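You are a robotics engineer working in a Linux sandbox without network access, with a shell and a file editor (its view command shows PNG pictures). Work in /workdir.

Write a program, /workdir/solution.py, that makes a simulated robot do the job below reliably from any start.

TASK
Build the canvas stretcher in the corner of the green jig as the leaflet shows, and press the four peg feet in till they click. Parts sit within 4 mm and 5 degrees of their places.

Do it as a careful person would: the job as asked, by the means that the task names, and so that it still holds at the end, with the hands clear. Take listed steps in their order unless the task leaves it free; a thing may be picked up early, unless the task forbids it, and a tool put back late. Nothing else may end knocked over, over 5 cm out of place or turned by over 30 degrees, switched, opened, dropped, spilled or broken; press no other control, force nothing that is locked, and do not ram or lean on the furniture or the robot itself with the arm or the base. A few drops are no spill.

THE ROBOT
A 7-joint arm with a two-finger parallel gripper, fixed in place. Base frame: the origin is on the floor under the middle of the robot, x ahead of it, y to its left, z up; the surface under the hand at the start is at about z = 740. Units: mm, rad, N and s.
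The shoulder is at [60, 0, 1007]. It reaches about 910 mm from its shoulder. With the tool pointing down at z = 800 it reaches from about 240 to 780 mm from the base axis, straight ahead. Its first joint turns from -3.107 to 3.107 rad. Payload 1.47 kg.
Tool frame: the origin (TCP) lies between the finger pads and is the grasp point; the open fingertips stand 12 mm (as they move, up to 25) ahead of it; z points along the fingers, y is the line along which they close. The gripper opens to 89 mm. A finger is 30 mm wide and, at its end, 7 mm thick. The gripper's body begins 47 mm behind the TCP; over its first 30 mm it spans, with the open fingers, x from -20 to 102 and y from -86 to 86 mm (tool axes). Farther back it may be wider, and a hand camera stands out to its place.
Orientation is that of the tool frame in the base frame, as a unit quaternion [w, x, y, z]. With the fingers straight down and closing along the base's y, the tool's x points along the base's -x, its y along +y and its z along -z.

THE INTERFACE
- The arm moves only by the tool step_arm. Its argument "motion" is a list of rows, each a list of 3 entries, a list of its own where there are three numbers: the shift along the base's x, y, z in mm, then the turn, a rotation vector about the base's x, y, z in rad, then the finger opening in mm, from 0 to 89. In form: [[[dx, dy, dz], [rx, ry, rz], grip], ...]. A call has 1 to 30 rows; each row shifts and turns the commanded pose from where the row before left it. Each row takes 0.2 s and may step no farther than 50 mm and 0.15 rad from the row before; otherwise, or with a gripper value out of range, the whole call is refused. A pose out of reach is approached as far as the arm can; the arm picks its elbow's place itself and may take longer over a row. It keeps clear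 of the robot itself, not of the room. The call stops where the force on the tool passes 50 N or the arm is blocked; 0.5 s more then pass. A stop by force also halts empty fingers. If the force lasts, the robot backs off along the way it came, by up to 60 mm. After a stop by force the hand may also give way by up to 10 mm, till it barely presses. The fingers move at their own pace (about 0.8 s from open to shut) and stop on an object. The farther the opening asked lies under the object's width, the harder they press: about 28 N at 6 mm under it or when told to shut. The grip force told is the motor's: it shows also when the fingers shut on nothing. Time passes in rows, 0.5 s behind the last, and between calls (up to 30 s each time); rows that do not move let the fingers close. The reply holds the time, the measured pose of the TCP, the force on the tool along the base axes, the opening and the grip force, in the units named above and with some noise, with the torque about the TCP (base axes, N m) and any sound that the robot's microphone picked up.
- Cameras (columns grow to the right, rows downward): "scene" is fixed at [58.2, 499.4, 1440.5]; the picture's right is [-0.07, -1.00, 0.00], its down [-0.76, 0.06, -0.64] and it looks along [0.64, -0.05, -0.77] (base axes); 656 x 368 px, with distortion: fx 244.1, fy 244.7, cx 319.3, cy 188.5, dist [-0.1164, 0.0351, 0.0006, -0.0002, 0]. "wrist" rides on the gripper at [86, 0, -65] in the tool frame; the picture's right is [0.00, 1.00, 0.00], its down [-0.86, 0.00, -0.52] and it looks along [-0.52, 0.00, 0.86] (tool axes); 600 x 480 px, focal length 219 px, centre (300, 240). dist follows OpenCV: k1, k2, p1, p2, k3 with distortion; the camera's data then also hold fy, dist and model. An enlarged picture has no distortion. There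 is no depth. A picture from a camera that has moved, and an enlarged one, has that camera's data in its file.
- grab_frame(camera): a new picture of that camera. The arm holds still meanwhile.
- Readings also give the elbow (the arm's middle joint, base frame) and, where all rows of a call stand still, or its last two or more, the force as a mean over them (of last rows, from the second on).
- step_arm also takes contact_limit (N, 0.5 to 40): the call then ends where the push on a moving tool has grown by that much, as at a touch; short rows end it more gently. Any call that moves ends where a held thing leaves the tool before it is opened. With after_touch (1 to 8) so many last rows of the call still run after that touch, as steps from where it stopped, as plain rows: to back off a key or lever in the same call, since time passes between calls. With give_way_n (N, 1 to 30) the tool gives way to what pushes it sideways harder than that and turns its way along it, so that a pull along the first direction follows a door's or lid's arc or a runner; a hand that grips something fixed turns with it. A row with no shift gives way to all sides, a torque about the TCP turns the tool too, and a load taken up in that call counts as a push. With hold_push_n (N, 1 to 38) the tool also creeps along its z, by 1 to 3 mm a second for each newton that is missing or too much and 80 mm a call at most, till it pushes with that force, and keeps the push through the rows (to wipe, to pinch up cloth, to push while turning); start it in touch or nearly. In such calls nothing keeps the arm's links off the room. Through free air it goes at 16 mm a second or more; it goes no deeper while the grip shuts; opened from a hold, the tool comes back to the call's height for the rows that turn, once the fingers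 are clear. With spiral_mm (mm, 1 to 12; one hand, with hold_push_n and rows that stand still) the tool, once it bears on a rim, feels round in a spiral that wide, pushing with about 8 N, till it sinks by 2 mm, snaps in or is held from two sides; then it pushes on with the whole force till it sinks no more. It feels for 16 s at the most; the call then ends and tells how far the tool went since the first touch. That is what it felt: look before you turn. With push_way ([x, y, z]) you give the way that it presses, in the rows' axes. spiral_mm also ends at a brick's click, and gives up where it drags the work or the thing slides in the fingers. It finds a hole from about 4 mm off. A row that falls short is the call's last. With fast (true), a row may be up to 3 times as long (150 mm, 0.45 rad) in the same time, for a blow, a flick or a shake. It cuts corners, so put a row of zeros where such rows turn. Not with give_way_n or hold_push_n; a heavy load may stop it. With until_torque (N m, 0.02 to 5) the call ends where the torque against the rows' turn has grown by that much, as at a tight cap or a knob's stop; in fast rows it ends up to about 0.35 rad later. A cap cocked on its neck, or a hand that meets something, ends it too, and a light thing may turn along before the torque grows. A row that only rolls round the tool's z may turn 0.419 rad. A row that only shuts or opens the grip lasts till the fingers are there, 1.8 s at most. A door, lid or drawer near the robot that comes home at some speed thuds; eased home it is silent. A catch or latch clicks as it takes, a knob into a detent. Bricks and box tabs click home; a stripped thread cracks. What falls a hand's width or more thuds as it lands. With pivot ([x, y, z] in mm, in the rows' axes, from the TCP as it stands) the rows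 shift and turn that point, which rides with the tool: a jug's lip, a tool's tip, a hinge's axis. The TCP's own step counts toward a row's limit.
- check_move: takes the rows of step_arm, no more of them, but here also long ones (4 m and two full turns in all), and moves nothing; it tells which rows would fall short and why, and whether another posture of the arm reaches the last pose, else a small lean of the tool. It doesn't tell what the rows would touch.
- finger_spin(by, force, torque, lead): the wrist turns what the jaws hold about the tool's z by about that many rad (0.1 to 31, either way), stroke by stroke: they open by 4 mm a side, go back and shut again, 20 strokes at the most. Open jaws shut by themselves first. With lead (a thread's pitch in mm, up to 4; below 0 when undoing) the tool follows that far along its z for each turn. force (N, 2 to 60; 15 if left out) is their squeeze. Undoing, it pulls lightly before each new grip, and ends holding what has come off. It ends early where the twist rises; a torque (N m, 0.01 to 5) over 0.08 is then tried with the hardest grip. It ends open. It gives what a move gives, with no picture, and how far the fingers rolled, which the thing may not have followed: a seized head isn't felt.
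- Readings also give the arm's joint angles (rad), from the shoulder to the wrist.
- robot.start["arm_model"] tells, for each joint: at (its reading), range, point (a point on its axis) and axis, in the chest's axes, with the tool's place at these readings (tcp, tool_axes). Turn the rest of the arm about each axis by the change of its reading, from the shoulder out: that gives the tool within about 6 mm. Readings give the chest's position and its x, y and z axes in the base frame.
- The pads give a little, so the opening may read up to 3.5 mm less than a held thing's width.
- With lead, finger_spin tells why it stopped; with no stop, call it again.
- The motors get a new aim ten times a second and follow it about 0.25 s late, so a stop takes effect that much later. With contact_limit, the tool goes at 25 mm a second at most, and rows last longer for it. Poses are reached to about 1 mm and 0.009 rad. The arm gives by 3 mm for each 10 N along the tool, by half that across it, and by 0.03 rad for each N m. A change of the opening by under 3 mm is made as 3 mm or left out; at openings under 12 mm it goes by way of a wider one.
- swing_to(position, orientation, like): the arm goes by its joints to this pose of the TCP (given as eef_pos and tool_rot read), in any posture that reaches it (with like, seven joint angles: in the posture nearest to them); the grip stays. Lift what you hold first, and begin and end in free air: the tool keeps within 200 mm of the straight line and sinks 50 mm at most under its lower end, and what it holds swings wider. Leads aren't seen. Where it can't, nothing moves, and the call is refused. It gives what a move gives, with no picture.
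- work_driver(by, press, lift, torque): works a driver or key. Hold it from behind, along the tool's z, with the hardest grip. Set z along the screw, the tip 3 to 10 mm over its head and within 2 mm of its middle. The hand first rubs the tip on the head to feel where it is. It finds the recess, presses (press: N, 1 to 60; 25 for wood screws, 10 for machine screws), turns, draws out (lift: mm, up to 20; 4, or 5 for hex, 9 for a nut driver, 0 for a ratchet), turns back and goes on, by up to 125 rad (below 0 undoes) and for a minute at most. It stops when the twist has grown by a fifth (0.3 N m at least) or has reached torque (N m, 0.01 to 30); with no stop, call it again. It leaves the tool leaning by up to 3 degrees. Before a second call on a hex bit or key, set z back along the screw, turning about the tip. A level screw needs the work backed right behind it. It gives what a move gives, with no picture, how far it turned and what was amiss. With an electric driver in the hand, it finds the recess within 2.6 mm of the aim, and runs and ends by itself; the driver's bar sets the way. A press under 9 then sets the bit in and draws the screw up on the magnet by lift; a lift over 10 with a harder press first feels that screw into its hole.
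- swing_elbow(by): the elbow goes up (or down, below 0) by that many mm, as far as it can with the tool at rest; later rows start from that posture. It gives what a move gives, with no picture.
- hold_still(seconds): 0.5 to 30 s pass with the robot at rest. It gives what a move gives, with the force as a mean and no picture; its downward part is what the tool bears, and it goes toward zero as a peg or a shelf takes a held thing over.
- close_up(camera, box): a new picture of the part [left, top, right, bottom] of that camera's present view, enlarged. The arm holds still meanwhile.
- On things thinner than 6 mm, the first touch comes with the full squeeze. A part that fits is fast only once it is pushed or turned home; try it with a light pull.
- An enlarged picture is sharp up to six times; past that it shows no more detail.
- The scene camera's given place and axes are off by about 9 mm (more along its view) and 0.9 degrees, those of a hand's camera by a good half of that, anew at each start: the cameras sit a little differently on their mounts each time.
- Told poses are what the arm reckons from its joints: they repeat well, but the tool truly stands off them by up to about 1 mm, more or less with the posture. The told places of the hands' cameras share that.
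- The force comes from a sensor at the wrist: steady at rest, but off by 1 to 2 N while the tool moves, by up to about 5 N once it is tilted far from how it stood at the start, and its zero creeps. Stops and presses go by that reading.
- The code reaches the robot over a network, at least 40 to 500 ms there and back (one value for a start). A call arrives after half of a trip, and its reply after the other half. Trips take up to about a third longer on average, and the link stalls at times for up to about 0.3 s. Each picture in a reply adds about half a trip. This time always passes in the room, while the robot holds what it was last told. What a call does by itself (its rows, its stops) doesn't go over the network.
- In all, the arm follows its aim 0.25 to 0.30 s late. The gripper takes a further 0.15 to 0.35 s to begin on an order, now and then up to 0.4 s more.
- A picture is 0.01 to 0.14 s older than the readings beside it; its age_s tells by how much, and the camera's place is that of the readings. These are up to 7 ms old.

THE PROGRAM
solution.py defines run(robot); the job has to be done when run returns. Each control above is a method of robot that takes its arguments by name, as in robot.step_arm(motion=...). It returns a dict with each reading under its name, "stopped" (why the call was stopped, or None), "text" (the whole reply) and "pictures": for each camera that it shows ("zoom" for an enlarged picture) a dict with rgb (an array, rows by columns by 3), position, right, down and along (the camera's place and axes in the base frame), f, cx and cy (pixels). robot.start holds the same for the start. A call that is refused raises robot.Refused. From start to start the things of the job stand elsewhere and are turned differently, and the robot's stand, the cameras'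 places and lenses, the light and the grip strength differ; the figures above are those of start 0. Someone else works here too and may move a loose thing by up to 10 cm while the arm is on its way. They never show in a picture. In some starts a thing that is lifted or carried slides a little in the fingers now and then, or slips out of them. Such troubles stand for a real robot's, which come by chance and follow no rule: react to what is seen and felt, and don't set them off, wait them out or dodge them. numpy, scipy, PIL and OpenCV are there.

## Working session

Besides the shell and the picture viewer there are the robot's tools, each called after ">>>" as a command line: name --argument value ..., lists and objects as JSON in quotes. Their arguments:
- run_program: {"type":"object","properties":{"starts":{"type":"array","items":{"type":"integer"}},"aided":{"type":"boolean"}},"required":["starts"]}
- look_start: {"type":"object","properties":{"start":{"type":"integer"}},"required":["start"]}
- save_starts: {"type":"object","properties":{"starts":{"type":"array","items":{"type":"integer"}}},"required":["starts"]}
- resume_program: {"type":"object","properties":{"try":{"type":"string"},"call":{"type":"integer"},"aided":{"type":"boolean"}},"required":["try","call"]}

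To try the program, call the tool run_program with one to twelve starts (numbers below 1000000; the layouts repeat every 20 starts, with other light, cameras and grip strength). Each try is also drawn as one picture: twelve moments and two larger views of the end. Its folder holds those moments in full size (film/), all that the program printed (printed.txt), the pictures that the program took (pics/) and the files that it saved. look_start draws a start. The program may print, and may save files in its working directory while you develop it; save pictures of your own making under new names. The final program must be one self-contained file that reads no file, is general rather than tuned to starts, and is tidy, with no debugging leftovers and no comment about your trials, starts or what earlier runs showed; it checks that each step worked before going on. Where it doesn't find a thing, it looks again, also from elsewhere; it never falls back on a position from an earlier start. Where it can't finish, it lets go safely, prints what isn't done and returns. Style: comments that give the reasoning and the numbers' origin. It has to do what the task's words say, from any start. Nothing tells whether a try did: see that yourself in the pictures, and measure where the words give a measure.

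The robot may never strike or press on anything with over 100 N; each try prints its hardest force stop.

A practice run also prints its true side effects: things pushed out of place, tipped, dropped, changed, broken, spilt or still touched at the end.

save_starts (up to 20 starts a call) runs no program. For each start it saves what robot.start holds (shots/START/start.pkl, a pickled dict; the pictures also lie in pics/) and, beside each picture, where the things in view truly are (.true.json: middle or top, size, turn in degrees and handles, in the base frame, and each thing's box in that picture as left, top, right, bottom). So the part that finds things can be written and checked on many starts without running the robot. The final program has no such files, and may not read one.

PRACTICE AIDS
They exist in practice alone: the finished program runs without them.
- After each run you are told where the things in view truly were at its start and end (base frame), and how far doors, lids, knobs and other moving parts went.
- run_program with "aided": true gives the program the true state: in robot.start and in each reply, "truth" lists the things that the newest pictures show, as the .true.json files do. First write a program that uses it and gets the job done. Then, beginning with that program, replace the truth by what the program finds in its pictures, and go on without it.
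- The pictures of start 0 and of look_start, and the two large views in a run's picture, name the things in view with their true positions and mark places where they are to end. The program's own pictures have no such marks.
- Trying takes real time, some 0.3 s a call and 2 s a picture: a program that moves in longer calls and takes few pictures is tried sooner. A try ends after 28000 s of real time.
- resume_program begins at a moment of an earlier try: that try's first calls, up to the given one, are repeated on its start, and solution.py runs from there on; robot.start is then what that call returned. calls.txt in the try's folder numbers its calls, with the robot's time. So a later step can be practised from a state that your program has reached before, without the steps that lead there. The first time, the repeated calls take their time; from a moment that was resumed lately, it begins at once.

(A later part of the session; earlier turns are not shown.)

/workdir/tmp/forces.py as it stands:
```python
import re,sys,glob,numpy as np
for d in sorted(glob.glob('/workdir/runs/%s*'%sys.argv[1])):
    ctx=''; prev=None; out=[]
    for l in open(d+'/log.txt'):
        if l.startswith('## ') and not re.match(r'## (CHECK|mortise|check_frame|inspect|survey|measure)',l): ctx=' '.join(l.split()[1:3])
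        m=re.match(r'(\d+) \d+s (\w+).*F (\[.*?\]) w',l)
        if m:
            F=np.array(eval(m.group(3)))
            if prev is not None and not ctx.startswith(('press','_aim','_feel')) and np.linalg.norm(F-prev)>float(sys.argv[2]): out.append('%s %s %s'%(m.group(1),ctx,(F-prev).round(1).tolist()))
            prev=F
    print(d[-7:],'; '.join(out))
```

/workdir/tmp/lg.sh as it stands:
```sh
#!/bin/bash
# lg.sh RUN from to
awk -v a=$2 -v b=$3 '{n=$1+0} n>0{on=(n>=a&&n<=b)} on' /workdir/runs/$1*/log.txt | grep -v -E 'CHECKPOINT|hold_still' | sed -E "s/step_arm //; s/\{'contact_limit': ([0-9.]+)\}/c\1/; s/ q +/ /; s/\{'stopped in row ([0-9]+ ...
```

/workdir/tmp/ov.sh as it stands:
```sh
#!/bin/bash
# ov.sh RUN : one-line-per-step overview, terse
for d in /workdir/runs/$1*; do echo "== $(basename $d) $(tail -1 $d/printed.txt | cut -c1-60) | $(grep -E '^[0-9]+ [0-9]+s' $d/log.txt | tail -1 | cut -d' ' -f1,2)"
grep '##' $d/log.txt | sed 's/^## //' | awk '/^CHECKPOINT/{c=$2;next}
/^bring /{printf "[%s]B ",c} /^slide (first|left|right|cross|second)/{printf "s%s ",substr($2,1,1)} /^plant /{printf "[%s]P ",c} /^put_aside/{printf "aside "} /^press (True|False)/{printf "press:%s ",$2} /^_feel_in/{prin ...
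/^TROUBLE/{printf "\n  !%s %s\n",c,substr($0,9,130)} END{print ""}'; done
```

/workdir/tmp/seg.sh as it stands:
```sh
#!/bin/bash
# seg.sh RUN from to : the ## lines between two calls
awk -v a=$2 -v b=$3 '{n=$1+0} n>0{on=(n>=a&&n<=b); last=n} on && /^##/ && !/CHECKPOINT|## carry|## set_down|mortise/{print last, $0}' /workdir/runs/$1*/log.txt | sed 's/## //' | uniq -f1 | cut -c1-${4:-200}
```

>>> run_program --starts '[48,49,50,51,52,53,54,55,57,58,59,60]'

```text
start 48: the program ran to its end; ended at 1142 s after 682 calls; force stops 0; side effects: none; picture: runs/033_start48/film.png
truly, at the start (base frame, mm): long bar middle [86.0, 591.0, 753.0], turned 48.0 degrees; long bar middle [295.0, 534.0, 755.0], turned 34.0 degrees; cross brace middle [202.0, 555.0, 755.0], turned -135.0 degrees; short bar middle [582.0, 209.0, 755.0], turned -135.0 degrees; short bar middle [624.0, 157.0, 755.0], turned -135.0 degrees; peg foot middle [691.0, 78.0, 751.0], turned -109.0 degrees; peg foot middle [533.0, 16.0, 749.0], turned -168.0 degrees; peg foot middle [807.0, 197.0, 749.0], turned -13.0 degrees; peg foot middle [756.0, 262.0, 749.0], turned 32.0 degrees; short bar board middle [626.0, 159.0, 749.0], turned -45.0 degrees
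truly, at the end (base frame, mm): long bar middle [372.0, 322.0, 769.0], turned 135.0 degrees; long bar middle [492.0, 441.0, 769.0], turned -45.0 degrees; cross brace middle [432.0, 382.0, 769.0], turned -135.0 degrees; short bar middle [354.0, 460.0, 769.0], turned -135.0 degrees; short bar middle [510.0, 303.0, 769.0], turned -135.0 degrees; peg foot middle [570.0, 364.0, 785.0], turned -119.0 degrees; peg foot middle [414.0, 519.0, 785.0], turned -152.0 degrees; peg foot middle [450.0, 244.0, 785.0], turned -48.0 degrees; peg foot middle [294.0, 399.0, 785.0], turned 32.0 degrees; corner jig middle [421.0, 364.0, 754.0], turned -45.0 degrees; long bar board middle [216.0, 569.0, 743.0], turned -45.0 degrees; short bar board middle [628.0, 161.0, 749.0], turned -45.0 degrees; stretcher leaflet middle [569.0, 644.0, 873.0], turned -49.0 degrees
Looking again: the peg foot is not where it was.
Looking again: no way to carry the peg foot.
The stretcher is built and its four pegs have clicked in.
calls 679

start 49: the program ran to its end; ended at 942 s after 539 calls; force stops 0; side effects: none; picture: runs/033_start49/film.png
truly, at the start (base frame, mm): long bar middle [367.0, 451.0, 753.0], turned 106.0 degrees; long bar middle [409.0, 236.0, 755.0], turned -180.0 degrees; cross brace middle [385.0, 300.0, 755.0], turned -180.0 degrees; short bar middle [409.0, -214.0, 755.0], turned -180.0 degrees; short bar middle [402.0, -280.0, 755.0], turned -180.0 degrees; peg foot middle [258.0, -252.0, 749.0], turned -119.0 degrees; peg foot middle [400.0, -415.0, 749.0], turned 67.0 degrees; peg foot middle [566.0, -282.0, 749.0], turned -129.0 degrees; peg foot middle [566.0, -364.0, 749.0], turned 105.0 degrees; short bar board middle [405.0, -280.0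, 749.0], turned -90.0 degrees; corner jig middle [405.0, 10.0, 754.0], turned -90.0 degrees; stretcher leaflet middle [716.0, 3.0, 873.0], turned -82.0 degrees
truly, at the end (base frame, mm): long bar middle [341.0, 12.0, 769.0], turned 90.0 degrees; long bar middle [510.0, 13.0, 769.0], turned -90.0 degrees; cross brace middle [426.0, 13.0, 769.0], turned 0.0 degrees; short bar middle [425.0, 124.0, 769.0], turned -180.0 degrees; short bar middle [426.0, -97.0, 769.0], turned 0.0 degrees; peg foot middle [510.0, 123.0, 785.0], turned 117.0 degrees; peg foot middle [342.0, -98.0, 785.0], turned -147.0 degrees; peg foot middle [511.0, -97.0, 785.0], turned -83.0 degrees; peg foot middle [341.0, 122.0, 785.0], turned -31.0 degrees; corner jig middle [406.0, 10.0, 754.0], turned -90.0 degrees; long bar board middle [405.0, 300.0, 743.0], turned -90.0 degrees; short bar board middle [405.0, -280.0, 749.0], turned -90.0 degrees; stretcher leaflet middle [716.0, 3.0, 873.0], turned -82.0 degrees
The stretcher is built and its four pegs have clicked in.
calls 536

start 50: the program ran to its end; ended at 1220 s after 766 calls; force stops 0; side effects: none; picture: runs/033_start50/film.png
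truly, at the start (base frame, mm): long bar middle [199.0, 647.0, 755.0], turned -133.0 degrees; long bar middle [295.0, 563.0, 755.0], turned -133.0 degrees; cross brace middle [232.0, 588.0, 755.0], turned -133.0 degrees; short bar middle [617.0, 244.0, 755.0], turned -135.0 degrees; short bar middle [659.0, 192.0, 755.0], turned -135.0 degrees; peg foot middle [566.0, 56.0, 749.0], turned 57.0 degrees; peg foot middle [752.0, 89.0, 749.0], turned -23.0 degrees; peg foot middle [778.0, 177.0, 754.0], turned -24.0 degrees; peg foot middle [810.0, 263.0, 749.0], turned -67.0 degrees; short bar board middle [661.0, 194.0, 749.0], turned -45.0 degrees
truly, at the end (base frame, mm): long bar middle [408.0, 355.0, 769.0], turned 135.0 degrees; long bar middle [528.0, 476.0, 769.0], turned -45.0 degrees; cross brace middle [468.0, 416.0, 769.0], turned -135.0 degrees; short bar middle [391.0, 494.0, 769.0], turned -135.0 degrees; short bar middle [546.0, 338.0, 769.0], turned -135.0 degrees; peg foot middle [450.0, 554.0, 785.0], turned 149.0 degrees; peg foot middle [486.0, 278.0, 785.0], turned -32.0 degrees; peg foot middle [331.0, 433.0, 785.0], turned -167.0 degrees; peg foot middle [606.0, 398.0, 785.0], turned -82.0 degrees; corner jig middle [456.0, 400.0, 754.0], turned -45.0 degrees; long bar board middle [246.0, 603.0, 743.0], turned -43.0 degrees; short bar board middle [661.0, 194.0, 749.0], turned -45.0 degrees; stretcher leaflet middle [593.0, 694.0, 873.0], turned -51.0 degrees
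truly, parts that move: brown carton back bottom flap turns from 90 (shut) to 0 (open) degrees: 0 at the start, 0 to 0 on the way, 0 at the end; brown carton right bottom flap turns from 90 (shut) to 0 (open) degrees: -0 at the start, -0 to -0 on the way, -0 at the end; brown carton back wall turns from 90 (shut) to 0 (open) degrees: 178 at the start, 178 to 178 on the way, 178 at the end
Looking again: no place to look from.
Looking again: stopped in row 5: the held thing left the tool; the commanded pose is now the measured one.
The stretcher is built and its four pegs have clicked in.
calls 766

start 51: the program ran to its end; ended at 987 s after 593 calls; force stops 0; side effects: none; picture: runs/033_start51/film.png
truly, at the start (base frame, mm): long bar middle [388.0, 368.0, 755.0], turned 178.0 degrees; long bar middle [411.0, 275.0, 755.0], turned -164.0 degrees; cross brace middle [349.0, 445.0, 749.0], turned -7.0 degrees; short bar middle [434.0, -216.0, 755.0], turned 172.0 degrees; short bar middle [297.0, -379.0, 754.0], turned 0.0 degrees; peg foot middle [256.0, -215.0, 749.0], turned -152.0 degrees; peg foot middle [239.0, -311.0, 749.0], turned 38.0 degrees; peg foot middle [430.0, -314.0, 755.0], turned 95.0 degrees; peg foot middle [537.0, -366.0, 751.0], turned -77.0 degrees; corner jig middle [405.0, 10.0, 754.0], turned -90.0 degrees; stretcher leaflet middle [697.0, 57.0, 873.0], turned -99.0 degrees; short bar board middle [405.0, -280.0, 749.0], turned -90.0 degrees
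truly, at the end (base frame, mm): long bar middle [341.0, 14.0, 769.0], turned 90.0 degrees; long bar middle [510.0, 14.0, 769.0], turned -90.0 degrees; cross brace middle [425.0, 14.0, 769.0], turned 180.0 degrees; short bar middle [425.0, 124.0, 769.0], turned 180.0 degrees; short bar middle [425.0, -97.0, 769.0], turned 180.0 degrees; peg foot middle [510.0, 124.0, 785.0], turned -171.0 degrees; peg foot middle [341.0, 124.0, 785.0], turned -90.0 degrees; peg foot middle [510.0, -96.0, 785.0], turned 75.0 degrees; peg foot middle [341.0, -96.0, 785.0], turned -16.0 degrees; corner jig middle [405.0, 10.0, 754.0], turned -90.0 degrees; stretcher leaflet middle [697.0, 57.0, 873.0], turned -99.0 degrees; long bar board middle [386.0, 304.0, 743.0], turned -92.0 degrees; short bar board middle [406.0, -280.0, 749.0], turned -90.0 degrees
Looking again: the peg foot is not where it was.
The stretcher is built and its four pegs have clicked in.
calls 593

start 52: the program ran to its end; ended at 962 s after 620 calls; force stops 0; side effects: none; picture: runs/033_start52/film.png
truly, at the start (base frame, mm): long bar middle [49.0, 576.0, 754.0], turned 88.0 degrees; long bar middle [225.0, 501.0, 755.0], turned -129.0 degrees; cross brace middle [160.0, 522.0, 755.0], turned -129.0 degrees; short bar middle [482.0, 141.0, 755.0], turned 48.0 degrees; short bar middle [588.0, 122.0, 755.0], turned -135.0 degrees; peg foot middle [677.0, 18.0, 749.0], turned 160.0 degrees; peg foot middle [498.0, 14.0, 749.0], turned -25.0 degrees; peg foot middle [767.0, 185.0, 749.0], turned 179.0 degrees; peg foot middle [706.0, 103.0, 754.0], turned -76.0 degrees; corner jig middle [385.0, 329.0, 754.0], turned -45.0 degrees; short bar board middle [590.0, 124.0,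 749.0], turned -45.0 degrees; stretcher leaflet middle [596.0, 555.0, 873.0], turned -50.0 degrees
truly, at the end (base frame, mm): long bar middle [336.0, 286.0, 769.0], turned 135.0 degrees; long bar middle [457.0, 406.0, 769.0], turned -45.0 degrees; cross brace middle [397.0, 346.0, 769.0], turned -135.0 degrees; short bar middle [319.0, 424.0, 769.0], turned 45.0 degrees; short bar middle [475.0, 268.0, 769.0], turned -135.0 degrees; peg foot middle [414.0, 209.0, 785.0], turned -109.0 degrees; peg foot middle [379.0, 483.0, 785.0], turned 127.0 degrees; peg foot middle [259.0, 364.0, 785.0], turned -23.0 degrees; peg foot middle [534.0, 328.0, 785.0], turned -59.0 degrees; corner jig middle [386.0, 329.0, 754.0], turned -45.0 degrees; long bar board middle [172.0, 538.0, 743.0], turned -39.0 degrees; stretcher leaflet middle [596.0, 555.0, 873.0], turned -50.0 degrees; short bar board middle [590.0, 124.0, 749.0], turned -45.0 degrees
truly, parts that move: brown carton back bottom flap turns from 90 (shut) to 0 (open) degrees: 0 at the start, 0 to 0 on the way, 0 at the end; brown carton front bottom flap turns from 90 (shut) to 0 (open) degrees: 0 at the start, 0 to 0 on the way, 0 at the end; brown carton left bottom flap turns from 90 (shut) to 0 (open) degrees: 0 at the start, 0 to 0 on the way, 0 at the end
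Looking again: the peg foot is not where it was.
The stretcher is built and its four pegs have clicked in.
calls 617

start 53: the program ran to its end; ended at 875 s after 588 calls; force stops 0; side effects: none; picture: runs/033_start53/film.png
truly, at the start (base frame, mm): long bar middle [39.0, 679.0, 753.0], turned -56.0 degrees; long bar middle [231.0, 555.0, 755.0], turned 45.0 degrees; cross brace middle [122.0, 526.0, 755.0], turned 48.0 degrees; short bar middle [547.0, 244.0, 755.0], turned -135.0 degrees; short bar middle [588.0, 192.0, 755.0], turned -135.0 degrees; peg foot middle [669.0, 80.0, 749.0], turned 62.0 degrees; peg foot middle [513.0, 69.0, 749.0], turned -48.0 degrees; peg foot middle [744.0, 274.0, 749.0], turned 110.0 degrees; peg foot middle [785.0, 204.0, 749.0], turned 169.0 degrees; corner jig middle [385.0, 400.0, 754.0], turned -45.0 degrees; long bar board middle [167.0, 596.0, 743.0], turned -44.0 degrees
truly, at the end (base frame, mm): long bar middle [337.0, 358.0, 769.0], turned 135.0 degrees; long bar middle [456.0, 477.0, 769.0], turned -45.0 degrees; cross brace middle [397.0, 417.0, 769.0], turned -135.0 degrees; short bar middle [319.0, 495.0, 769.0], turned -135.0 degrees; short bar middle [475.0, 339.0, 769.0], turned -135.0 degrees; peg foot middle [259.0, 435.0, 785.0], turned 138.0 degrees; peg foot middle [379.0, 554.0, 785.0], turned 168.0 degrees; peg foot middle [534.0, 399.0, 785.0], turned -62.0 degrees; peg foot middle [415.0, 280.0, 785.0], turned 83.0 degrees; corner jig middle [386.0, 400.0, 754.0], turned -45.0 degrees; short bar board middle [591.0, 195.0, 749.0], turned -45.0 degrees; long bar board middle [167.0, 596.0, 743.0], turned -44.0 degrees; stretcher leaflet middle [561.0, 654.0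, 873.0], turned -31.0 degrees
The stretcher is built and its four pegs have clicked in.
calls 588

start 54: the program ran to its end; ended at 1143 s after 570 calls; force stops 0; side effects: none; picture: runs/033_start54/film.png
truly, at the start (base frame, mm): long bar middle [455.0, 314.0, 755.0], turned -180.0 degrees; long bar middle [459.0, 186.0, 755.0], turned -180.0 degrees; cross brace middle [435.0, 250.0, 755.0], turned -180.0 degrees; short bar middle [390.0, -238.0, 755.0], turned -170.0 degrees; short bar middle [452.0, -330.0, 755.0], turned -180.0 degrees; peg foot middle [309.0, -420.0, 749.0], turned -139.0 degrees; peg foot middle [295.0, -356.0, 749.0], turned -51.0 degrees; peg foot middle [626.0, -337.0, 749.0], turned 154.0 degrees; peg foot middle [602.0, -453.0, 749.0], turned 134.0 degrees; corner jig middle [455.0, -40.0, 754.0], turned -90.0 degrees; stretcher leaflet middle [731.0, -39.0, 873.0], turned -84.0 degrees; long bar board middle [455.0, 250.0, 743.0], turned -90.0 degrees; short bar board middle [455.0, -330.0, 749.0], turned -90.0 degrees
truly, at the end (base frame, mm): long bar middle [390.0, -35.0, 769.0], turned 90.0 degrees; long bar middle [560.0, -35.0, 769.0], turned -90.0 degrees; cross brace middle [475.0, -35.0, 769.0], turned 0.0 degrees; short bar middle [475.0, 75.0, 769.0], turned 0.0 degrees; short bar middle [475.0, -146.0, 769.0], turned 0.0 degrees; peg foot middle [390.0, 75.0, 785.0], turned 118.0 degrees; peg foot middle [560.0, -145.0, 785.0], turned -90.0 degrees; peg foot middle [559.0, 75.0, 785.0], turned 89.0 degrees; peg foot middle [391.0, -145.0, 785.0], turned 4.0 degrees; corner jig middle [455.0, -40.0, 754.0], turned -90.0 degrees; stretcher leaflet middle [731.0, -39.0, 873.0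], turned -84.0 degrees; long bar board middle [455.0, 250.0, 743.0], turned -90.0 degrees; short bar board middle [455.0, -330.0, 749.0], turned -90.0 degrees
Looking again: the long bar is not where it was.
The stretcher is built and its four pegs have clicked in.
calls 570

start 55: the program ran to its end; ended at 1231 s after 731 calls; force stops 0; side effects: none; picture: runs/033_start55/film.png
truly, at the start (base frame, mm): long bar middle [170.0, 685.0, 755.0], turned -135.0 degrees; long bar middle [270.0, 583.0, 755.0], turned 48.0 degrees; cross brace middle [202.0, 626.0, 755.0], turned -135.0 degrees; short bar middle [535.0, 280.0, 754.0], turned 48.0 degrees; short bar middle [600.0, 244.0, 755.0], turned 36.0 degrees; peg foot middle [595.0, 49.0, 749.0], turned -68.0 degrees; peg foot middle [517.0, 103.0, 749.0], turned -108.0 degrees; peg foot middle [733.0, 187.0, 751.0], turned -75.0 degrees; peg foot middle [758.0, 336.0, 749.0], turned -64.0 degrees; short bar board middle [626.0, 230.0, 749.0], turned -45.0 degrees
truly, at the end (base frame, mm): long bar middle [372.0, 392.0, 769.0], turned 135.0 degrees; long bar middle [492.0, 512.0, 769.0], turned -45.0 degrees; cross brace middle [432.0, 452.0, 769.0], turned 45.0 degrees; short bar middle [354.0, 530.0, 769.0], turned 45.0 degrees; short bar middle [510.0, 374.0, 769.0], turned 45.0 degrees; peg foot middle [450.0, 314.0, 785.0], turned -69.0 degrees; peg foot middle [414.0, 589.0, 785.0], turned 160.0 degrees; peg foot middle [295.0, 470.0, 785.0], turned 138.0 degrees; peg foot middle [570.0, 434.0, 785.0], turned 88.0 degrees; corner jig middle [421.0, 435.0, 754.0], turned -45.0 degrees; stretcher leaflet middle [597.0, 665.0, 873.0], turned -54.0 degrees; long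 bar board middle [216.0, 640.0, 743.0], turned -45.0 degrees; short bar board middle [626.0, 230.0, 749.0], turned -45.0 degrees
Looking again: stopped in row 1: the held thing left the tool; the commanded pose is now the measured one.
Looking again: the peg foot is not where it was.
Looking again: stopped in row 12: the held thing left the tool; the commanded pose is now the measured one.
The stretcher is built and its four pegs have clicked in.
calls 731

start 57: the program ran to its end; ended at 968 s after 655 calls; force stops 0; side effects: none; picture: runs/033_start57/film.png
truly, at the start (base frame, mm): long bar middle [441.0, 454.0, 755.0], turned 175.0 degrees; long bar middle [477.0, 315.0, 755.0], turned -11.0 degrees; cross brace middle [416.0, 392.0, 755.0], turned 175.0 degrees; short bar middle [459.0, -164.0, 755.0], turned -180.0 degrees; short bar middle [452.0, -230.0, 755.0], turned -180.0 degrees; peg foot middle [339.0, -375.0, 749.0], turned 99.0 degrees; peg foot middle [307.0, -254.0, 749.0], turned 130.0 degrees; peg foot middle [466.0, -333.0, 751.0], turned -117.0 degrees; peg foot middle [609.0, -239.0, 749.0], turned -77.0 degrees; corner jig middle [455.0, 60.0, 754.0], turned -90.0 degrees; short bar board middle [455.0, -230.0, 749.0], turned -90.0 degrees; stretcher leaflet middle [746.0, 28.0, 873.0], turned -86.0 degrees
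truly, at the end (base frame, mm): long bar middle [391.0, 64.0, 769.0], turned 90.0 degrees; long bar middle [560.0, 65.0, 769.0], turned -90.0 degrees; cross brace middle [476.0, 65.0, 769.0], turned 0.0 degrees; short bar middle [475.0, 175.0, 769.0], turned -180.0 degrees; short bar middle [476.0, -45.0, 769.0], turned -180.0 degrees; peg foot middle [391.0, -46.0, 785.0], turned -119.0 degrees; peg foot middle [560.0, -45.0, 785.0], turned 98.0 degrees; peg foot middle [390.0, 174.0, 785.0], turned 83.0 degrees; peg foot middle [560.0, 175.0, 785.0], turned 55.0 degrees; corner jig middle [456.0, 61.0, 754.0], turned -90.0 degrees; stretcher leaflet middle [746.0, 28.0, 873.0], turned -86.0 degrees; short bar board middle [454.0, -230.0, 749.0], turned -90.0 degrees; long bar board middle [436.0, 390.0, 743.0], turned -95.0 degrees
Looking again: the peg foot is not where it was.
The stretcher is built and its four pegs have clicked in.
calls 655

start 58: the program ran to its end; ended at 1002 s after 565 calls; force stops 0; side effects: none; picture: runs/033_start58/film.png
truly, at the start (base frame, mm): long bar middle [135.0, 650.0, 755.0], turned -135.0 degrees; long bar middle [228.0, 562.0, 755.0], turned -135.0 degrees; cross brace middle [166.0, 590.0, 755.0], turned -135.0 degrees; short bar middle [547.0, 244.0, 755.0], turned -135.0 degrees; short bar middle [588.0, 192.0, 755.0], turned -135.0 degrees; peg foot middle [486.0, 92.0, 749.0], turned -35.0 degrees; peg foot middle [652.0, 57.0, 749.0], turned 27.0 degrees; peg foot middle [685.0, 320.0, 749.0], turned 28.0 degrees; peg foot middle [691.0, 126.0, 749.0], turned -58.0 degrees; corner jig middle [385.0, 400.0, 754.0], turned -45.0 degrees; short bar board middle [590.0, 194.0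, 749.0], turned -45.0 degrees; stretcher leaflet middle [549.0, 660.0, 873.0], turned -40.0 degrees
truly, at the end (base frame, mm): long bar middle [337.0, 357.0, 769.0], turned 135.0 degrees; long bar middle [457.0, 477.0, 769.0], turned -45.0 degrees; cross brace middle [397.0, 417.0, 769.0], turned 45.0 degrees; short bar middle [319.0, 495.0, 769.0], turned -135.0 degrees; short bar middle [475.0, 339.0, 769.0], turned -135.0 degrees; peg foot middle [534.0, 399.0, 785.0], turned -71.0 degrees; peg foot middle [414.0, 279.0, 785.0], turned -45.0 degrees; peg foot middle [379.0, 554.0, 785.0], turned 161.0 degrees; peg foot middle [259.0, 435.0, 785.0], turned 90.0 degrees; corner jig middle [385.0, 400.0, 754.0], turned -45.0 degrees; short bar board middle [591.0, 194.0, 749.0], turned -45.0 degrees; stretcher leaflet middle [549.0, 660.0, 873.0], turned -40.0 degrees; long bar board middle [180.0, 605.0, 743.0], turned -45.0 degrees
The stretcher is built and its four pegs have clicked in.
calls 565

start 59: the program ran to its end; ended at 1304 s after 759 calls; force stops 0; side effects: none; picture: runs/033_start59/film.png
truly, at the start (base frame, mm): long bar middle [428.0, 301.0, 755.0], turned 174.0 degrees; long bar middle [418.0, 173.0, 755.0], turned 174.0 degrees; cross brace middle [401.0, 239.0, 755.0], turned 174.0 degrees; short bar middle [459.0, -264.0, 755.0], turned 180.0 degrees; short bar middle [452.0, -330.0, 755.0], turned 180.0 degrees; peg foot middle [295.0, -474.0, 749.0], turned 104.0 degrees; peg foot middle [292.0, -354.0, 749.0], turned 21.0 degrees; peg foot middle [512.0, -372.0, 755.0], turned 178.0 degrees; peg foot middle [622.0, -333.0, 749.0], turned -168.0 degrees; corner jig middle [455.0, -40.0, 754.0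], turned -90.0 degrees; long bar board middle [421.0, 237.0, 743.0], turned -96.0 degrees
truly, at the end (base frame, mm): long bar middle [389.0, -37.0, 769.0], turned 90.0 degrees; long bar middle [559.0, -36.0, 769.0], turned -90.0 degrees; cross brace middle [475.0, -36.0, 769.0], turned 0.0 degrees; short bar middle [475.0, 74.0, 769.0], turned 180.0 degrees; short bar middle [475.0, -146.0, 769.0], turned 0.0 degrees; peg foot middle [389.0, -147.0, 785.0], turned -153.0 degrees; peg foot middle [390.0, 73.0, 785.0], turned 121.0 degrees; peg foot middle [559.0, 74.0, 785.0], turned 131.0 degrees; peg foot middle [559.0, -146.0, 785.0], turned -86.0 degrees; corner jig middle [455.0, -40.0, 754.0], turned -90.0 degrees; long bar board middle [421.0, 237.0, 743.0], turned -96.0 degrees; short bar board middle [456.0, -330.0, 749.0], turned -90.0 degrees; stretcher leaflet middle [779.0, 50.0, 873.0], turned -95.0 degrees
Looking again: stopped in row 5: the held thing left the tool; the commanded pose is now the measured one.
Looking again: stopped in row 20: the held thing left the tool; the commanded pose is now the measured one.
Looking again: stopped in row 1: the held thing left the tool; the commanded pose is now the measured one.
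Looking again: the short bar is not where it was.
Looking again: stopped in row 13: the held thing left the tool; the commanded pose is now the measured one.
Looking again: stopped in row 23: the held thing left the tool; the commanded pose is now the measured one.
Looking again: stopped in row 12: the held thing left the tool; the commanded pose is now the measured one.
Looking again: no clear way for the arm.
The stretcher is built and its four pegs have clicked in.
calls 752

start 60: the program ran to its end; ended at 948 s after 621 calls; force stops 0; side effects: none; picture: runs/033_start60/film.png
truly, at the start (base frame, mm): long bar middle [172.0, 597.0, 755.0], turned -131.0 degrees; long bar middle [271.0, 517.0, 755.0], turned -131.0 degrees; cross brace middle [207.0, 541.0, 755.0], turned -131.0 degrees; short bar middle [582.0, 209.0, 755.0], turned -135.0 degrees; short bar middle [553.0, 92.0, 755.0], turned -128.0 degrees; peg foot middle [559.0, -9.0, 749.0], turned 0.0 degrees; peg foot middle [654.0, 60.0, 755.0], turned 54.0 degrees; peg foot middle [716.0, 296.0, 749.0], turned -76.0 degrees; peg foot middle [771.0, 242.0, 749.0], turned -43.0 degrees; long bar board middle [220.0, 556.0, 743.0], turned -41.0 degrees; corner jig middle [421.0, 364.0, 754.0], turned -45.0 degrees
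truly, at the end (base frame, mm): long bar middle [373.0, 321.0, 769.0], turned 135.0 degrees; long bar middle [492.0, 441.0, 769.0], turned -45.0 degrees; cross brace middle [433.0, 381.0, 769.0], turned -135.0 degrees; short bar middle [354.0, 459.0, 769.0], turned -135.0 degrees; short bar middle [511.0, 303.0, 769.0], turned 45.0 degrees; peg foot middle [451.0, 243.0, 785.0], turned -45.0 degrees; peg foot middle [296.0, 399.0, 785.0], turned 127.0 degrees; peg foot middle [415.0, 518.0, 785.0], turned -174.0 degrees; peg foot middle [570.0, 363.0, 785.0], turned -64.0 degrees; corner jig middle [421.0, 365.0, 754.0], turned -45.0 degrees; stretcher leaflet middle [724.0, 499.0, 873.0], turned -47.0 degrees; short bar board middle [626.0, 159.0, 749.0], turned -45.0 degrees; long bar board middle [220.0, 556.0, 743.0], turned -41.0 degrees
Looking again: the peg foot is not where it was.
The stretcher is built and its four pegs have clicked in.
calls 621
```

```bash
cd /workdir && rm -rf tmp/parts_033 && cp -r parts tmp/parts_033; tmp/ov.sh 033 | sed -E 's/P in:True press:True/P/g; s/stopped in row [0-9]+: the held thing left.*/SLIP/' | cut -c1-200; python3 tmp/forces.py 033 7 | cut -c1-250
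```

```text
== 033_start48 calls 679 | 679 1141s
[53]B sf [97]B sl sl sl [169]B sr sr sr [242]B sc sc [301]B ss [346]P aside 
  !346 in pick_up the peg foot is not where it was
[379]P 
  !379 in carry no way to carry the peg foot

  !379 in carry no way to carry the peg foot

  !379 in carry no way to carry the peg foot
[422]P [469]P [512]P aside [536]P [578]P aside [602]P sr sc 
== 033_start49 calls 536 | 536 942s
[54]B sf [99]B sl sl sl [170]B sr sr sr sr [261]B sc sc [320]B ss [363]P [404]P [451]P [494]P 
== 033_start50 calls 766 | 766 1220s

  ! in set_up no place to look from
[71]B sf sf [137]B sl sl [194]B sr sr sr [265]B sc sc [323]B 
  !323 in carry SLIP
[360]B ss [408]P [455]P aside [479]P aside [505]P sl [568]P aside [596]P aside [623]P [670]P aside [695]P aside [719]P 
== 033_start51 calls 593 | 593 986s
[52]B sf [96]B sl sl [153]B sr sr [210]B sc sc [268]B ss ss [328]P aside 
  !328 in pick_up the peg foot is not where it was
[359]P aside [384]P [429]P aside [454]P [499]P [546]P 
== 033_start52 calls 617 | 617 962s
[57]B sf [101]B sl sl [158]B sr sr [214]B sc sc [272]B ss [319]P aside [344]P [392]P aside 
  !392 in pick_up the peg foot is not where it was
[425]P aside [449]P aside [475]P [526]P [574]P 
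== 033_start53 calls 588 | 588 875s
[55]B sf [99]B sl sl [156]B sr sr [212]B sc sc [271]B ss ss [341]P [385]P aside [410]P [462]P [514]P ss 
== 033_start54 calls 570 | 570 1142s
[53]B 
  !53 in pick_up the long bar is not where it was
[82]B sf [130]B sl sl [188]B sr sr [245]B sc sc [304]B ss [353]P [401]P [455]P [501]P sr 
== 033_start55 calls 731 | 731 1230s
[62]B sf [107]B sl sl sl [182]B 
  !182 in set_down SLIP
[221]B sr sr [279]B sc sc [339]B ss sr ss [429]P [481]P aside [505]P aside 
  !505 in pick_up the peg foot is not where it was
[535]P [581]P aside [606]P [646]P 
  !646 in carry SLIP
[687]P 
== 033_start57 calls 655 | 655 968s
[53]B sf sf [113]B sl sl [171]B sr sr [227]B sc sc sc sc [315]B ss [364]P aside [388]P [436]P aside [461]P 
  !461 in pick_up the peg foot is not where it was
[493]P [544]P aside [569]P [612]P 
== 033_start58 calls 565 | 565 1002s
[54]B sf [98]B sl sl [156]B sr sr [212]B sc sc [271]B ss [315]P aside [339]P [394]P [445]P aside [470]P [515]P 
== 033_start59 calls 752 | 752 1304s
[53]B 
  !53 in carry SLIP
[88]B 
  !88 in carry SLIP
[126]B sf [171]B 
  !171 in pick_up the short bar is not where it was
[200]B 
  !200 in carry SLIP
[236]B 
  !236 in carry SLIP
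[271]B 
  !271 in carry SLIP
[305]B sl sl [362]B sr sr [420]B sc sc [479]B ss [523]P aside [548]P [593]P [643]P [685]P in:True 
  !714 in press no clear way for the arm
press:True 
== 033_start60 calls 621 | 621 948s
[54]B sf [98]B sl sl [156]B sr sr [213]B sc sc sc [286]B ss sl [345]P 
  !345 in pick_up the peg foot is not where it was
[380]P [429]P aside [454]P [501]P aside [527]P [573]P 
start48 
start49 512 carry [-1.9, -2.9, 7.2]
start50 
start51 
start52 
start53 
start54 
start55 
start57 
start58 
start59 
start60 
```

```bash
cd /workdir && tmp/seg.sh 033_start48 378 425 200 | grep -v CHECKP; tmp/lg.sh 033_start48 384 402 170 | cut -c1-160; echo ======; tmp/lg.sh 033_start50 0 32 170 | cut -c1-150; echo =====; tmp/lg.sh 033_start59 708 722 170 | cut -c1-160
```

```text
378 check_frame *1.2,1.2,-0.3,-0.3 | *-0.1,-0.2,-0.6,-0.6 | *0.1,0.2,-0.3,-0.3 | *0.2,-0.0,0.2,0.2 | *-0.1,-0.1,0.4,0.1  jig [421.3 364.8] -45.13 
379 plant far left peg
385 inspect peg f[322.1, -170.8, -10.6]/57 
385 pick_up peg f[322.1, -170.8, -10.6]/57 w19/41 cost 0.0 hold [-6.  0. 21.] lean 23
396 TROUBLE in carry no way to carry the peg foot
419 survey peg f[344.6, 229.8, -10.3]/-112 peg f[396.1, 158.3, -10.4]/-148 peg f[284.5, -44.0, -3.9]/91 peg f[387.2, -11.5, -6.7]/13 
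421 check_frame *1.2,1.2,-0.3,-0.3 | *-0.0,-0.1,-0.5,-0.5 | *0.1,0.2,-0.3,-0.3 | *0.3,-0.1,0.2,0.2 | *-0.1,-0.1,0.5,0.1  jig [421.4 364.8] -45.14 
422 plant far left peg
384 n4 d[ 31. -136.5 0. ] g89 -> [491.0, -101.3, 835.0] F [-0.3, 0.2, 0.5] w 88.8 [-0.096,0.079,-0.178,2.395,0.279,0.606,-1.295] 
385 close_up 'box': [122, 24, 289, 157]}
## inspect peg f[322.1, -170.8, -10.6]/57 
## pick_up peg f[322.1, -170.8, -10.6]/57 w19/41 cost 0.0 hold [-6. 0. 21.] lean 23
386 n1 d[0. 0. 0.] g41 -> [491.3, -102.8, 834.9] F [-0.2, 0.6, 0.4] w 40.9 [-0.098,0.080,-0.180,2.393,0.281,0.607,-1.299] 
387 n1 d[ 0. 0. 14.4] g41 -> [490.5, -102.5, 849.2] F [-0.3, 0.3, 0.0] w 40.9 [-0.098,0.044,-0.183,2.386,0.255,0.644,-1.274] 
388 swing_to -> [520.9, 14.5, 849.7] F [-0.8, 0.6, 0.6] w 40.9 [0.501,0.319,-0.702,2.091,-2.421,-0.522,-0.932] 
389 n1 d[ -0.2 0. -35. ] g41 -> [520.3, 13.6, 814.3] F [-0.6, 0.9, 0.3] w 40.9 [0.363,0.360,-0.576,2.147,-2.274,-0.442,-1.100] 
390 close_up 'box': [243, 190, 343, 270]}
391 n4 d[ 0.4 -0.2 -10. ] g41 -> [520.7, 13.9, 803.9] F [-0.3, 0.2, 0.4] w 40.9 [0.314,0.374,-0.531,2.161,-2.229,-0.417,-1.157] 
392 n4 d[ 0.4 0.5 -3. ] w0.01 g41 -> [521.0, 14.5, 801.2] F [-0.7, 0.7, 0.2] w 40.9 [0.311,0.375,-0.520,2.164,-2.224,-0.403,-1.171] 
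393 n10 d[ 0. 0. -28.] g41 c4.0 -> [521.5, 14.2, 772.9] F [-0.7, 0.1, 0.9] w 40.9 [0.138,0.410,-0.349,2.204,-2.089,-0.319,-1.346] 
394 n1 d[0. 0. 0.] g27 -> [521.4, 14.4, 772.9] F [-0.7, 0.2, 0.9] w 26.9 [0.138,0.410,-0.349,2.204,-2.089,-0.319,-1.347] 
395 n12 d[ 0. 0. -7.] g27 c2.5 -> [521.2, 14.3, 768.7] F [-0.7, 0.3, 1.5] w 26.9 [0.101,0.414,-0.312,2.213,-2.066,-0.304,-1.379] r9 TOUCH
396 n1 d[0. 0. 0.] g0 -> [521.1, 14.3, 768.9] F [-0.9, 0.8, 1.4] w 18.8 [0.101,0.414,-0.314,2.213,-2.068,-0.304,-1.377] 
## carry 
## TROUBLE in carry no way to carry the peg foot
397 n1 d[0. 0. 0.] g0 -> [521.1, 14.3, 768.9] F [-0.8, 0.5, 1.4] w 18.8 [0.103,0.414,-0.314,2.213,-2.068,-0.304,-1.377] 
## carry 
## TROUBLE in carry no way to carry the peg foot
## carry 
## TROUBLE in carry no way to carry the peg foot
## carry 
399 n11 d[ 68.6 108.9 36.8] w0.57 g0 -> [589.4, 123.1, 805.4] F [-0.4, 0.1, 0.4] w 18.8 [0.319,0.675,-0.387,1.663,-2.297,-0.702,-1.370] 
## set_down 
400 n1 d[0. 0. 0.] g0 -> [589.2, 123.6, 805.5] F [-0.6, 0.2, 0.3] w 18.8 [0.319,0.675,-0.387,1.667,-2.297,-0.700,-1.370] 
401 n7 d[ 0. 0. -26.2] g0 c4.0 -> [589.5, 123.7, 778.9] F [-0.2, 0.3, 0.7] w 18.8 [0.283,0.714,-0.346,1.681,-2.257,-0.649,-1.428] 
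402 n13 d[ 0. 0. -10.] g0 c3.0 -> [590.0, 123.4, 775.0] F [-0.4, 0.4, 0.9] w 18.8 [0.276,0.723,-0.339,1.682,-2.251,-0.642,-1.438] r10 TOUCH
======
1 n1 d[0. 0. 0.] g89 -> [495.5, -2.6, 1084.5] F [0.1, 0.0, 0.0] w 88.8 [1.532,-0.597,-1.150,1.829,-0.539,1.583,-2.690] 
2 swing_to -> [384.8, 328.8, 990.7] F [0.0, -0.1, 0.3] w 88.8 [0.846,-0.166,-0.054,2.201,-0.009,0.934,0.007] 
3 grab_frame {'camera': 'wrist'}
4 swing_to -> [449.6, 403.1, 850.5] F [0.0, -0.1, 0.4] w 88.8 [0.752,0.426,0.058,1.824,-0.030,0.888,-1.538] 
5 n1 d[ 0.1 0.2 -8. ] g89 -> [449.7, 403.3, 841.6] F [0.0, -0.1, 0.0] w 88.8 [0.752,0.442,0.058,1.829,-0.031,0.869,-1.534] 
6 n1 d[0. 0. 0.] g40 -> [449.7, 403.4, 841.7] F [0.0, -0.1, 0.0] w 39.6 [0.752,0.442,0.056,1.831,-0.031,0.869,-1.529] 
7 n3 d[ 0. 0. -43.1] g40 -> [449.6, 403.9, 799.1] F [0.0, 0.0, 0.3] w 39.6 [0.787,0.517,0.019,1.848,-0.012,0.778,-1.541] 
8 n20 d[ 0. 0. -30.] g40 c2.5 -> [450.3, 403.6, 783.9] F [-0.2, -0.1, 0.7] w 39.6 [0.782,0.546,0.021,1.852,-0.016,0.745,-1.539] r13 TOUCH
9 n2 d[ 0. 0. 70.] g40 -> [449.7, 402.7, 854.3] F [-0.2, 0.3, 0.0] w 39.6 [0.770,0.421,0.037,1.819,-0.017,0.902,-1.538] 
10 n1 d[0. 0. 0.] g89 -> [449.9, 403.0, 854.2] F [0.0, 0.0, 0.2] w 88.8 [0.770,0.422,0.037,1.817,-0.017,0.902,-1.538] 
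12 n5 d[ -59.4 -110.3 130.6] g89 -> [389.2, 292.1, 983.8] F [-0.1, -0.3, 0.0] w 88.8 [0.698,-0.108,0.026,2.112,0.005,1.136,-1.630] 
13 close_up 'box': [261, 0, 600, 270]}
14 swing_to -> [455.4, 376.9, 983.8] F [0.0, 0.0, 0.1] w 88.8 [0.733,0.248,0.031,1.681,-0.005,1.216,-0.169] 
15 close_up 'box': [118, 0, 472, 283]}
16 swing_to -> [559.6, 462.3, 983.8] F [0.3, 0.0, 0.1] w 88.8 [0.738,0.935,0.028,0.592,-0.024,1.620,-1.600] 
17 close_up 'box': [3, 0, 340, 270]}
## TROUBLE in set_up no place to look from
18 n1 d[0. 0. 0.] g89 -> [560.3, 463.0, 984.8] F [0.0, 0.1, 0.2] w 88.8 [0.738,0.953,0.028,0.557,-0.024,1.635,-1.600] 
19 swing_to -> [383.9, 329.2, 990.5] F [0.0, 0.1, 0.1] w 88.8 [0.785,-0.169,0.007,2.206,0.003,0.927,-0.005] 
20 grab_frame {'camera': 'wrist'}
22 n5 d[ 77.9 74.1 -148.5] w0.18 g89 -> [462.0, 403.2, 842.1] F [0.1, 0.1, 0.7] w 88.8 [0.771,0.469,0.019,1.784,-0.014,0.892,0.017] 
23 n1 d[0. 0. 0.] g40 -> [462.3, 403.2, 841.5] F [-0.2, 0.1, 0.3] w 40.0 [0.771,0.469,0.019,1.784,-0.014,0.890,0.017] 
24 n3 d[ 0. 0. -43.1] g40 -> [461.9, 402.9, 799.3] F [-0.2, 0.0, 0.3] w 40.0 [0.768,0.539,0.021,1.810,-0.019,0.794,0.021] 
25 n20 d[ 0. 0. -30.] g40 c2.5 -> [462.2, 403.3, 784.0] F [-0.1, -0.3, 0.7] w 40.0 [0.766,0.569,0.023,1.813,-0.021,0.763,0.021] r13 TOUCH
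26 n2 d[ 0. 0. 70.] g40 -> [462.0, 403.6, 854.3] F [-0.2, -0.1, 0.1] w 40.0 [0.761,0.450,0.031,1.775,-0.021,0.918,0.021] 
27 n1 d[0. 0. 0.] g89 -> [462.0, 403.5, 854.0] F [-0.1, 0.1, 0.2] w 88.4 [0.761,0.450,0.031,1.773,-0.021,0.918,0.021] 
29 n5 d[-110.3 59.4 130.6] g89 -> [350.5, 462.4, 984.1] F [-0.3, 0.0, 0.0] w 88.4 [0.908,0.248,0.117,1.681,-0.035,1.216,0.255] 
30 close_up 'box': [259, 0, 599, 272]}
31 swing_to -> [435.7, 397.5, 984.6] F [-0.2, 0.0, 0.1] w 88.4 [0.808,0.251,0.005,1.674,0.000,1.220,1.452] 
32 close_up 'box': [116, 0, 470, 283]}
=====
708 n4 d[-0.2 0.1 -3. ] w0.01 g0 -> [372.4, -156.5, 811.1] F [-1.1, -1.2, -1.1] w 18.7 [-2.313,0.525,1.210,2.721,1.192,0.749,-2.775] 
709 n19 d[ 0. 0. -13.] g0 c2.5 -> [372.2, -156.4, 805.2] F [-1.1, -0.9, -1.2] w 18.7 [-2.286,0.550,1.180,2.716,1.189,0.730,-2.789] r11 TOUCH
710 n1 d[ 0. 0. -1.5] g0 -> [372.3, -156.4, 804.4] F [-1.3, -1.1, -1.5] w 18.7 [-2.281,0.555,1.175,2.714,1.187,0.726,-2.793] 
711 n1 d[ 0. 0. -1.5] g0 -> [372.3, -156.3, 802.9] F [-1.3, -1.1, -1.1] w 18.7 [-2.276,0.562,1.166,2.714,1.185,0.721,-2.796] 
## _feel_in True [-0. 0.2 -4.6] n711 pads 0.8 
712 n1 d[0. 0. 0.] g33 -> [372.3, -156.3, 803.0] F [-1.3, -1.3, -1.1] w 32.8 [-2.276,0.562,1.166,2.714,1.185,0.721,-2.796] 
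713 n3 d[ 0. 0. 45.] g33 -> [372.3, -156.5, 847.2] F [-1.4, -1.2, -1.2] w 32.8 [-2.560,0.328,1.482,2.751,1.243,0.913,-2.691] 
## press near right peg
715 n1 d[0. 0. 0.] g0 -> [372.4, -156.6, 847.5] F [-1.5, -1.4, -1.2] w 0.0 [-2.557,0.333,1.477,2.749,1.239,0.913,-2.693] 
## TROUBLE in press no clear way for the arm
716 n1 d[0. 0. 0.] g0 -> [372.4, -156.6, 847.5] F [-1.5, -1.2, -1.3] w 0.0 [-2.557,0.333,1.477,2.749,1.239,0.913,-2.693] 
717 n1 d[0. 0. 0.] g89 -> [372.4, -156.6, 847.5] F [-1.4, -1.4, -1.3] w 88.9 [-2.557,0.333,1.477,2.749,1.239,0.913,-2.693] 
718 n1 d[0. 0. 3.] g89 -> [372.4, -156.8, 850.4] F [-1.2, -1.3, -1.3] w 88.9 [-2.587,0.321,1.506,2.751,1.241,0.923,-2.684] 
719 swing_to -> [405.9, -285.2, 989.9] F [-0.8, 0.2, -0.9] w 88.9 [-0.782,-0.272,0.009,2.351,0.298,0.812,-0.855] 
720 close_up 'box': [151, 0, 587, 349]}
722 n6 d[ -30.3 -199.8 -0.2] g89 -> [376.0, -484.4, 989.2] F [-0.3, 0.0, -0.8] w 88.9 [-0.911,0.215,-0.195,1.784,0.400,0.993,-1.199] 
```

```bash
cd /workdir && cat tmp/v.py | head -30; ./py tmp/v.py 033_start50 2 3 20
```

```text
from off import *
d=sys.argv[1]; S=load_run(glob.glob('/workdir/runs/%s*'%d)[0]); ns=[int(a) for a in sys.argv[3:]]
print([s.n for s in S])
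by={s.n:s for s in S}
ims=[label(u8((by[n] if n>=0 else S[n]).rgb).copy(),n) for n in ns]
if ims: grid(ims,int(sys.argv[2]),sc=1.0 if len(ims)<=4 else 0.7)
[1, 3, 13, 15, 17, 18, 20, 30, 32, 34, 36, 39, 43, 46, 50, 53, 56, 58, 60, 62, 65, 68, 70, 73, 76, 80, 87, 95, 97, 100, 120, 136, 140, 143, 146, 153, 160, 175, 193, 196, 198, 201, 208, 216, 231, 249, 264, 268, 270, 274, 281, 289, 304, 322, 325, 327, 331, 342, 345, 348, 351, 354, 357, 359, 362, 364, 368, 375, 383, 402, 404, 407, 411, 414, 418, 429, 454, 458, 461, 465, 483, 486, 491, 508, 511, 515, 526, 551, 567, 571, 575, 580, 600, 603, 608, 627, 630, 634, 644, 669, 673, 676, 681, 698, 701, 705, 722, 725, 729, 740, 765]
```

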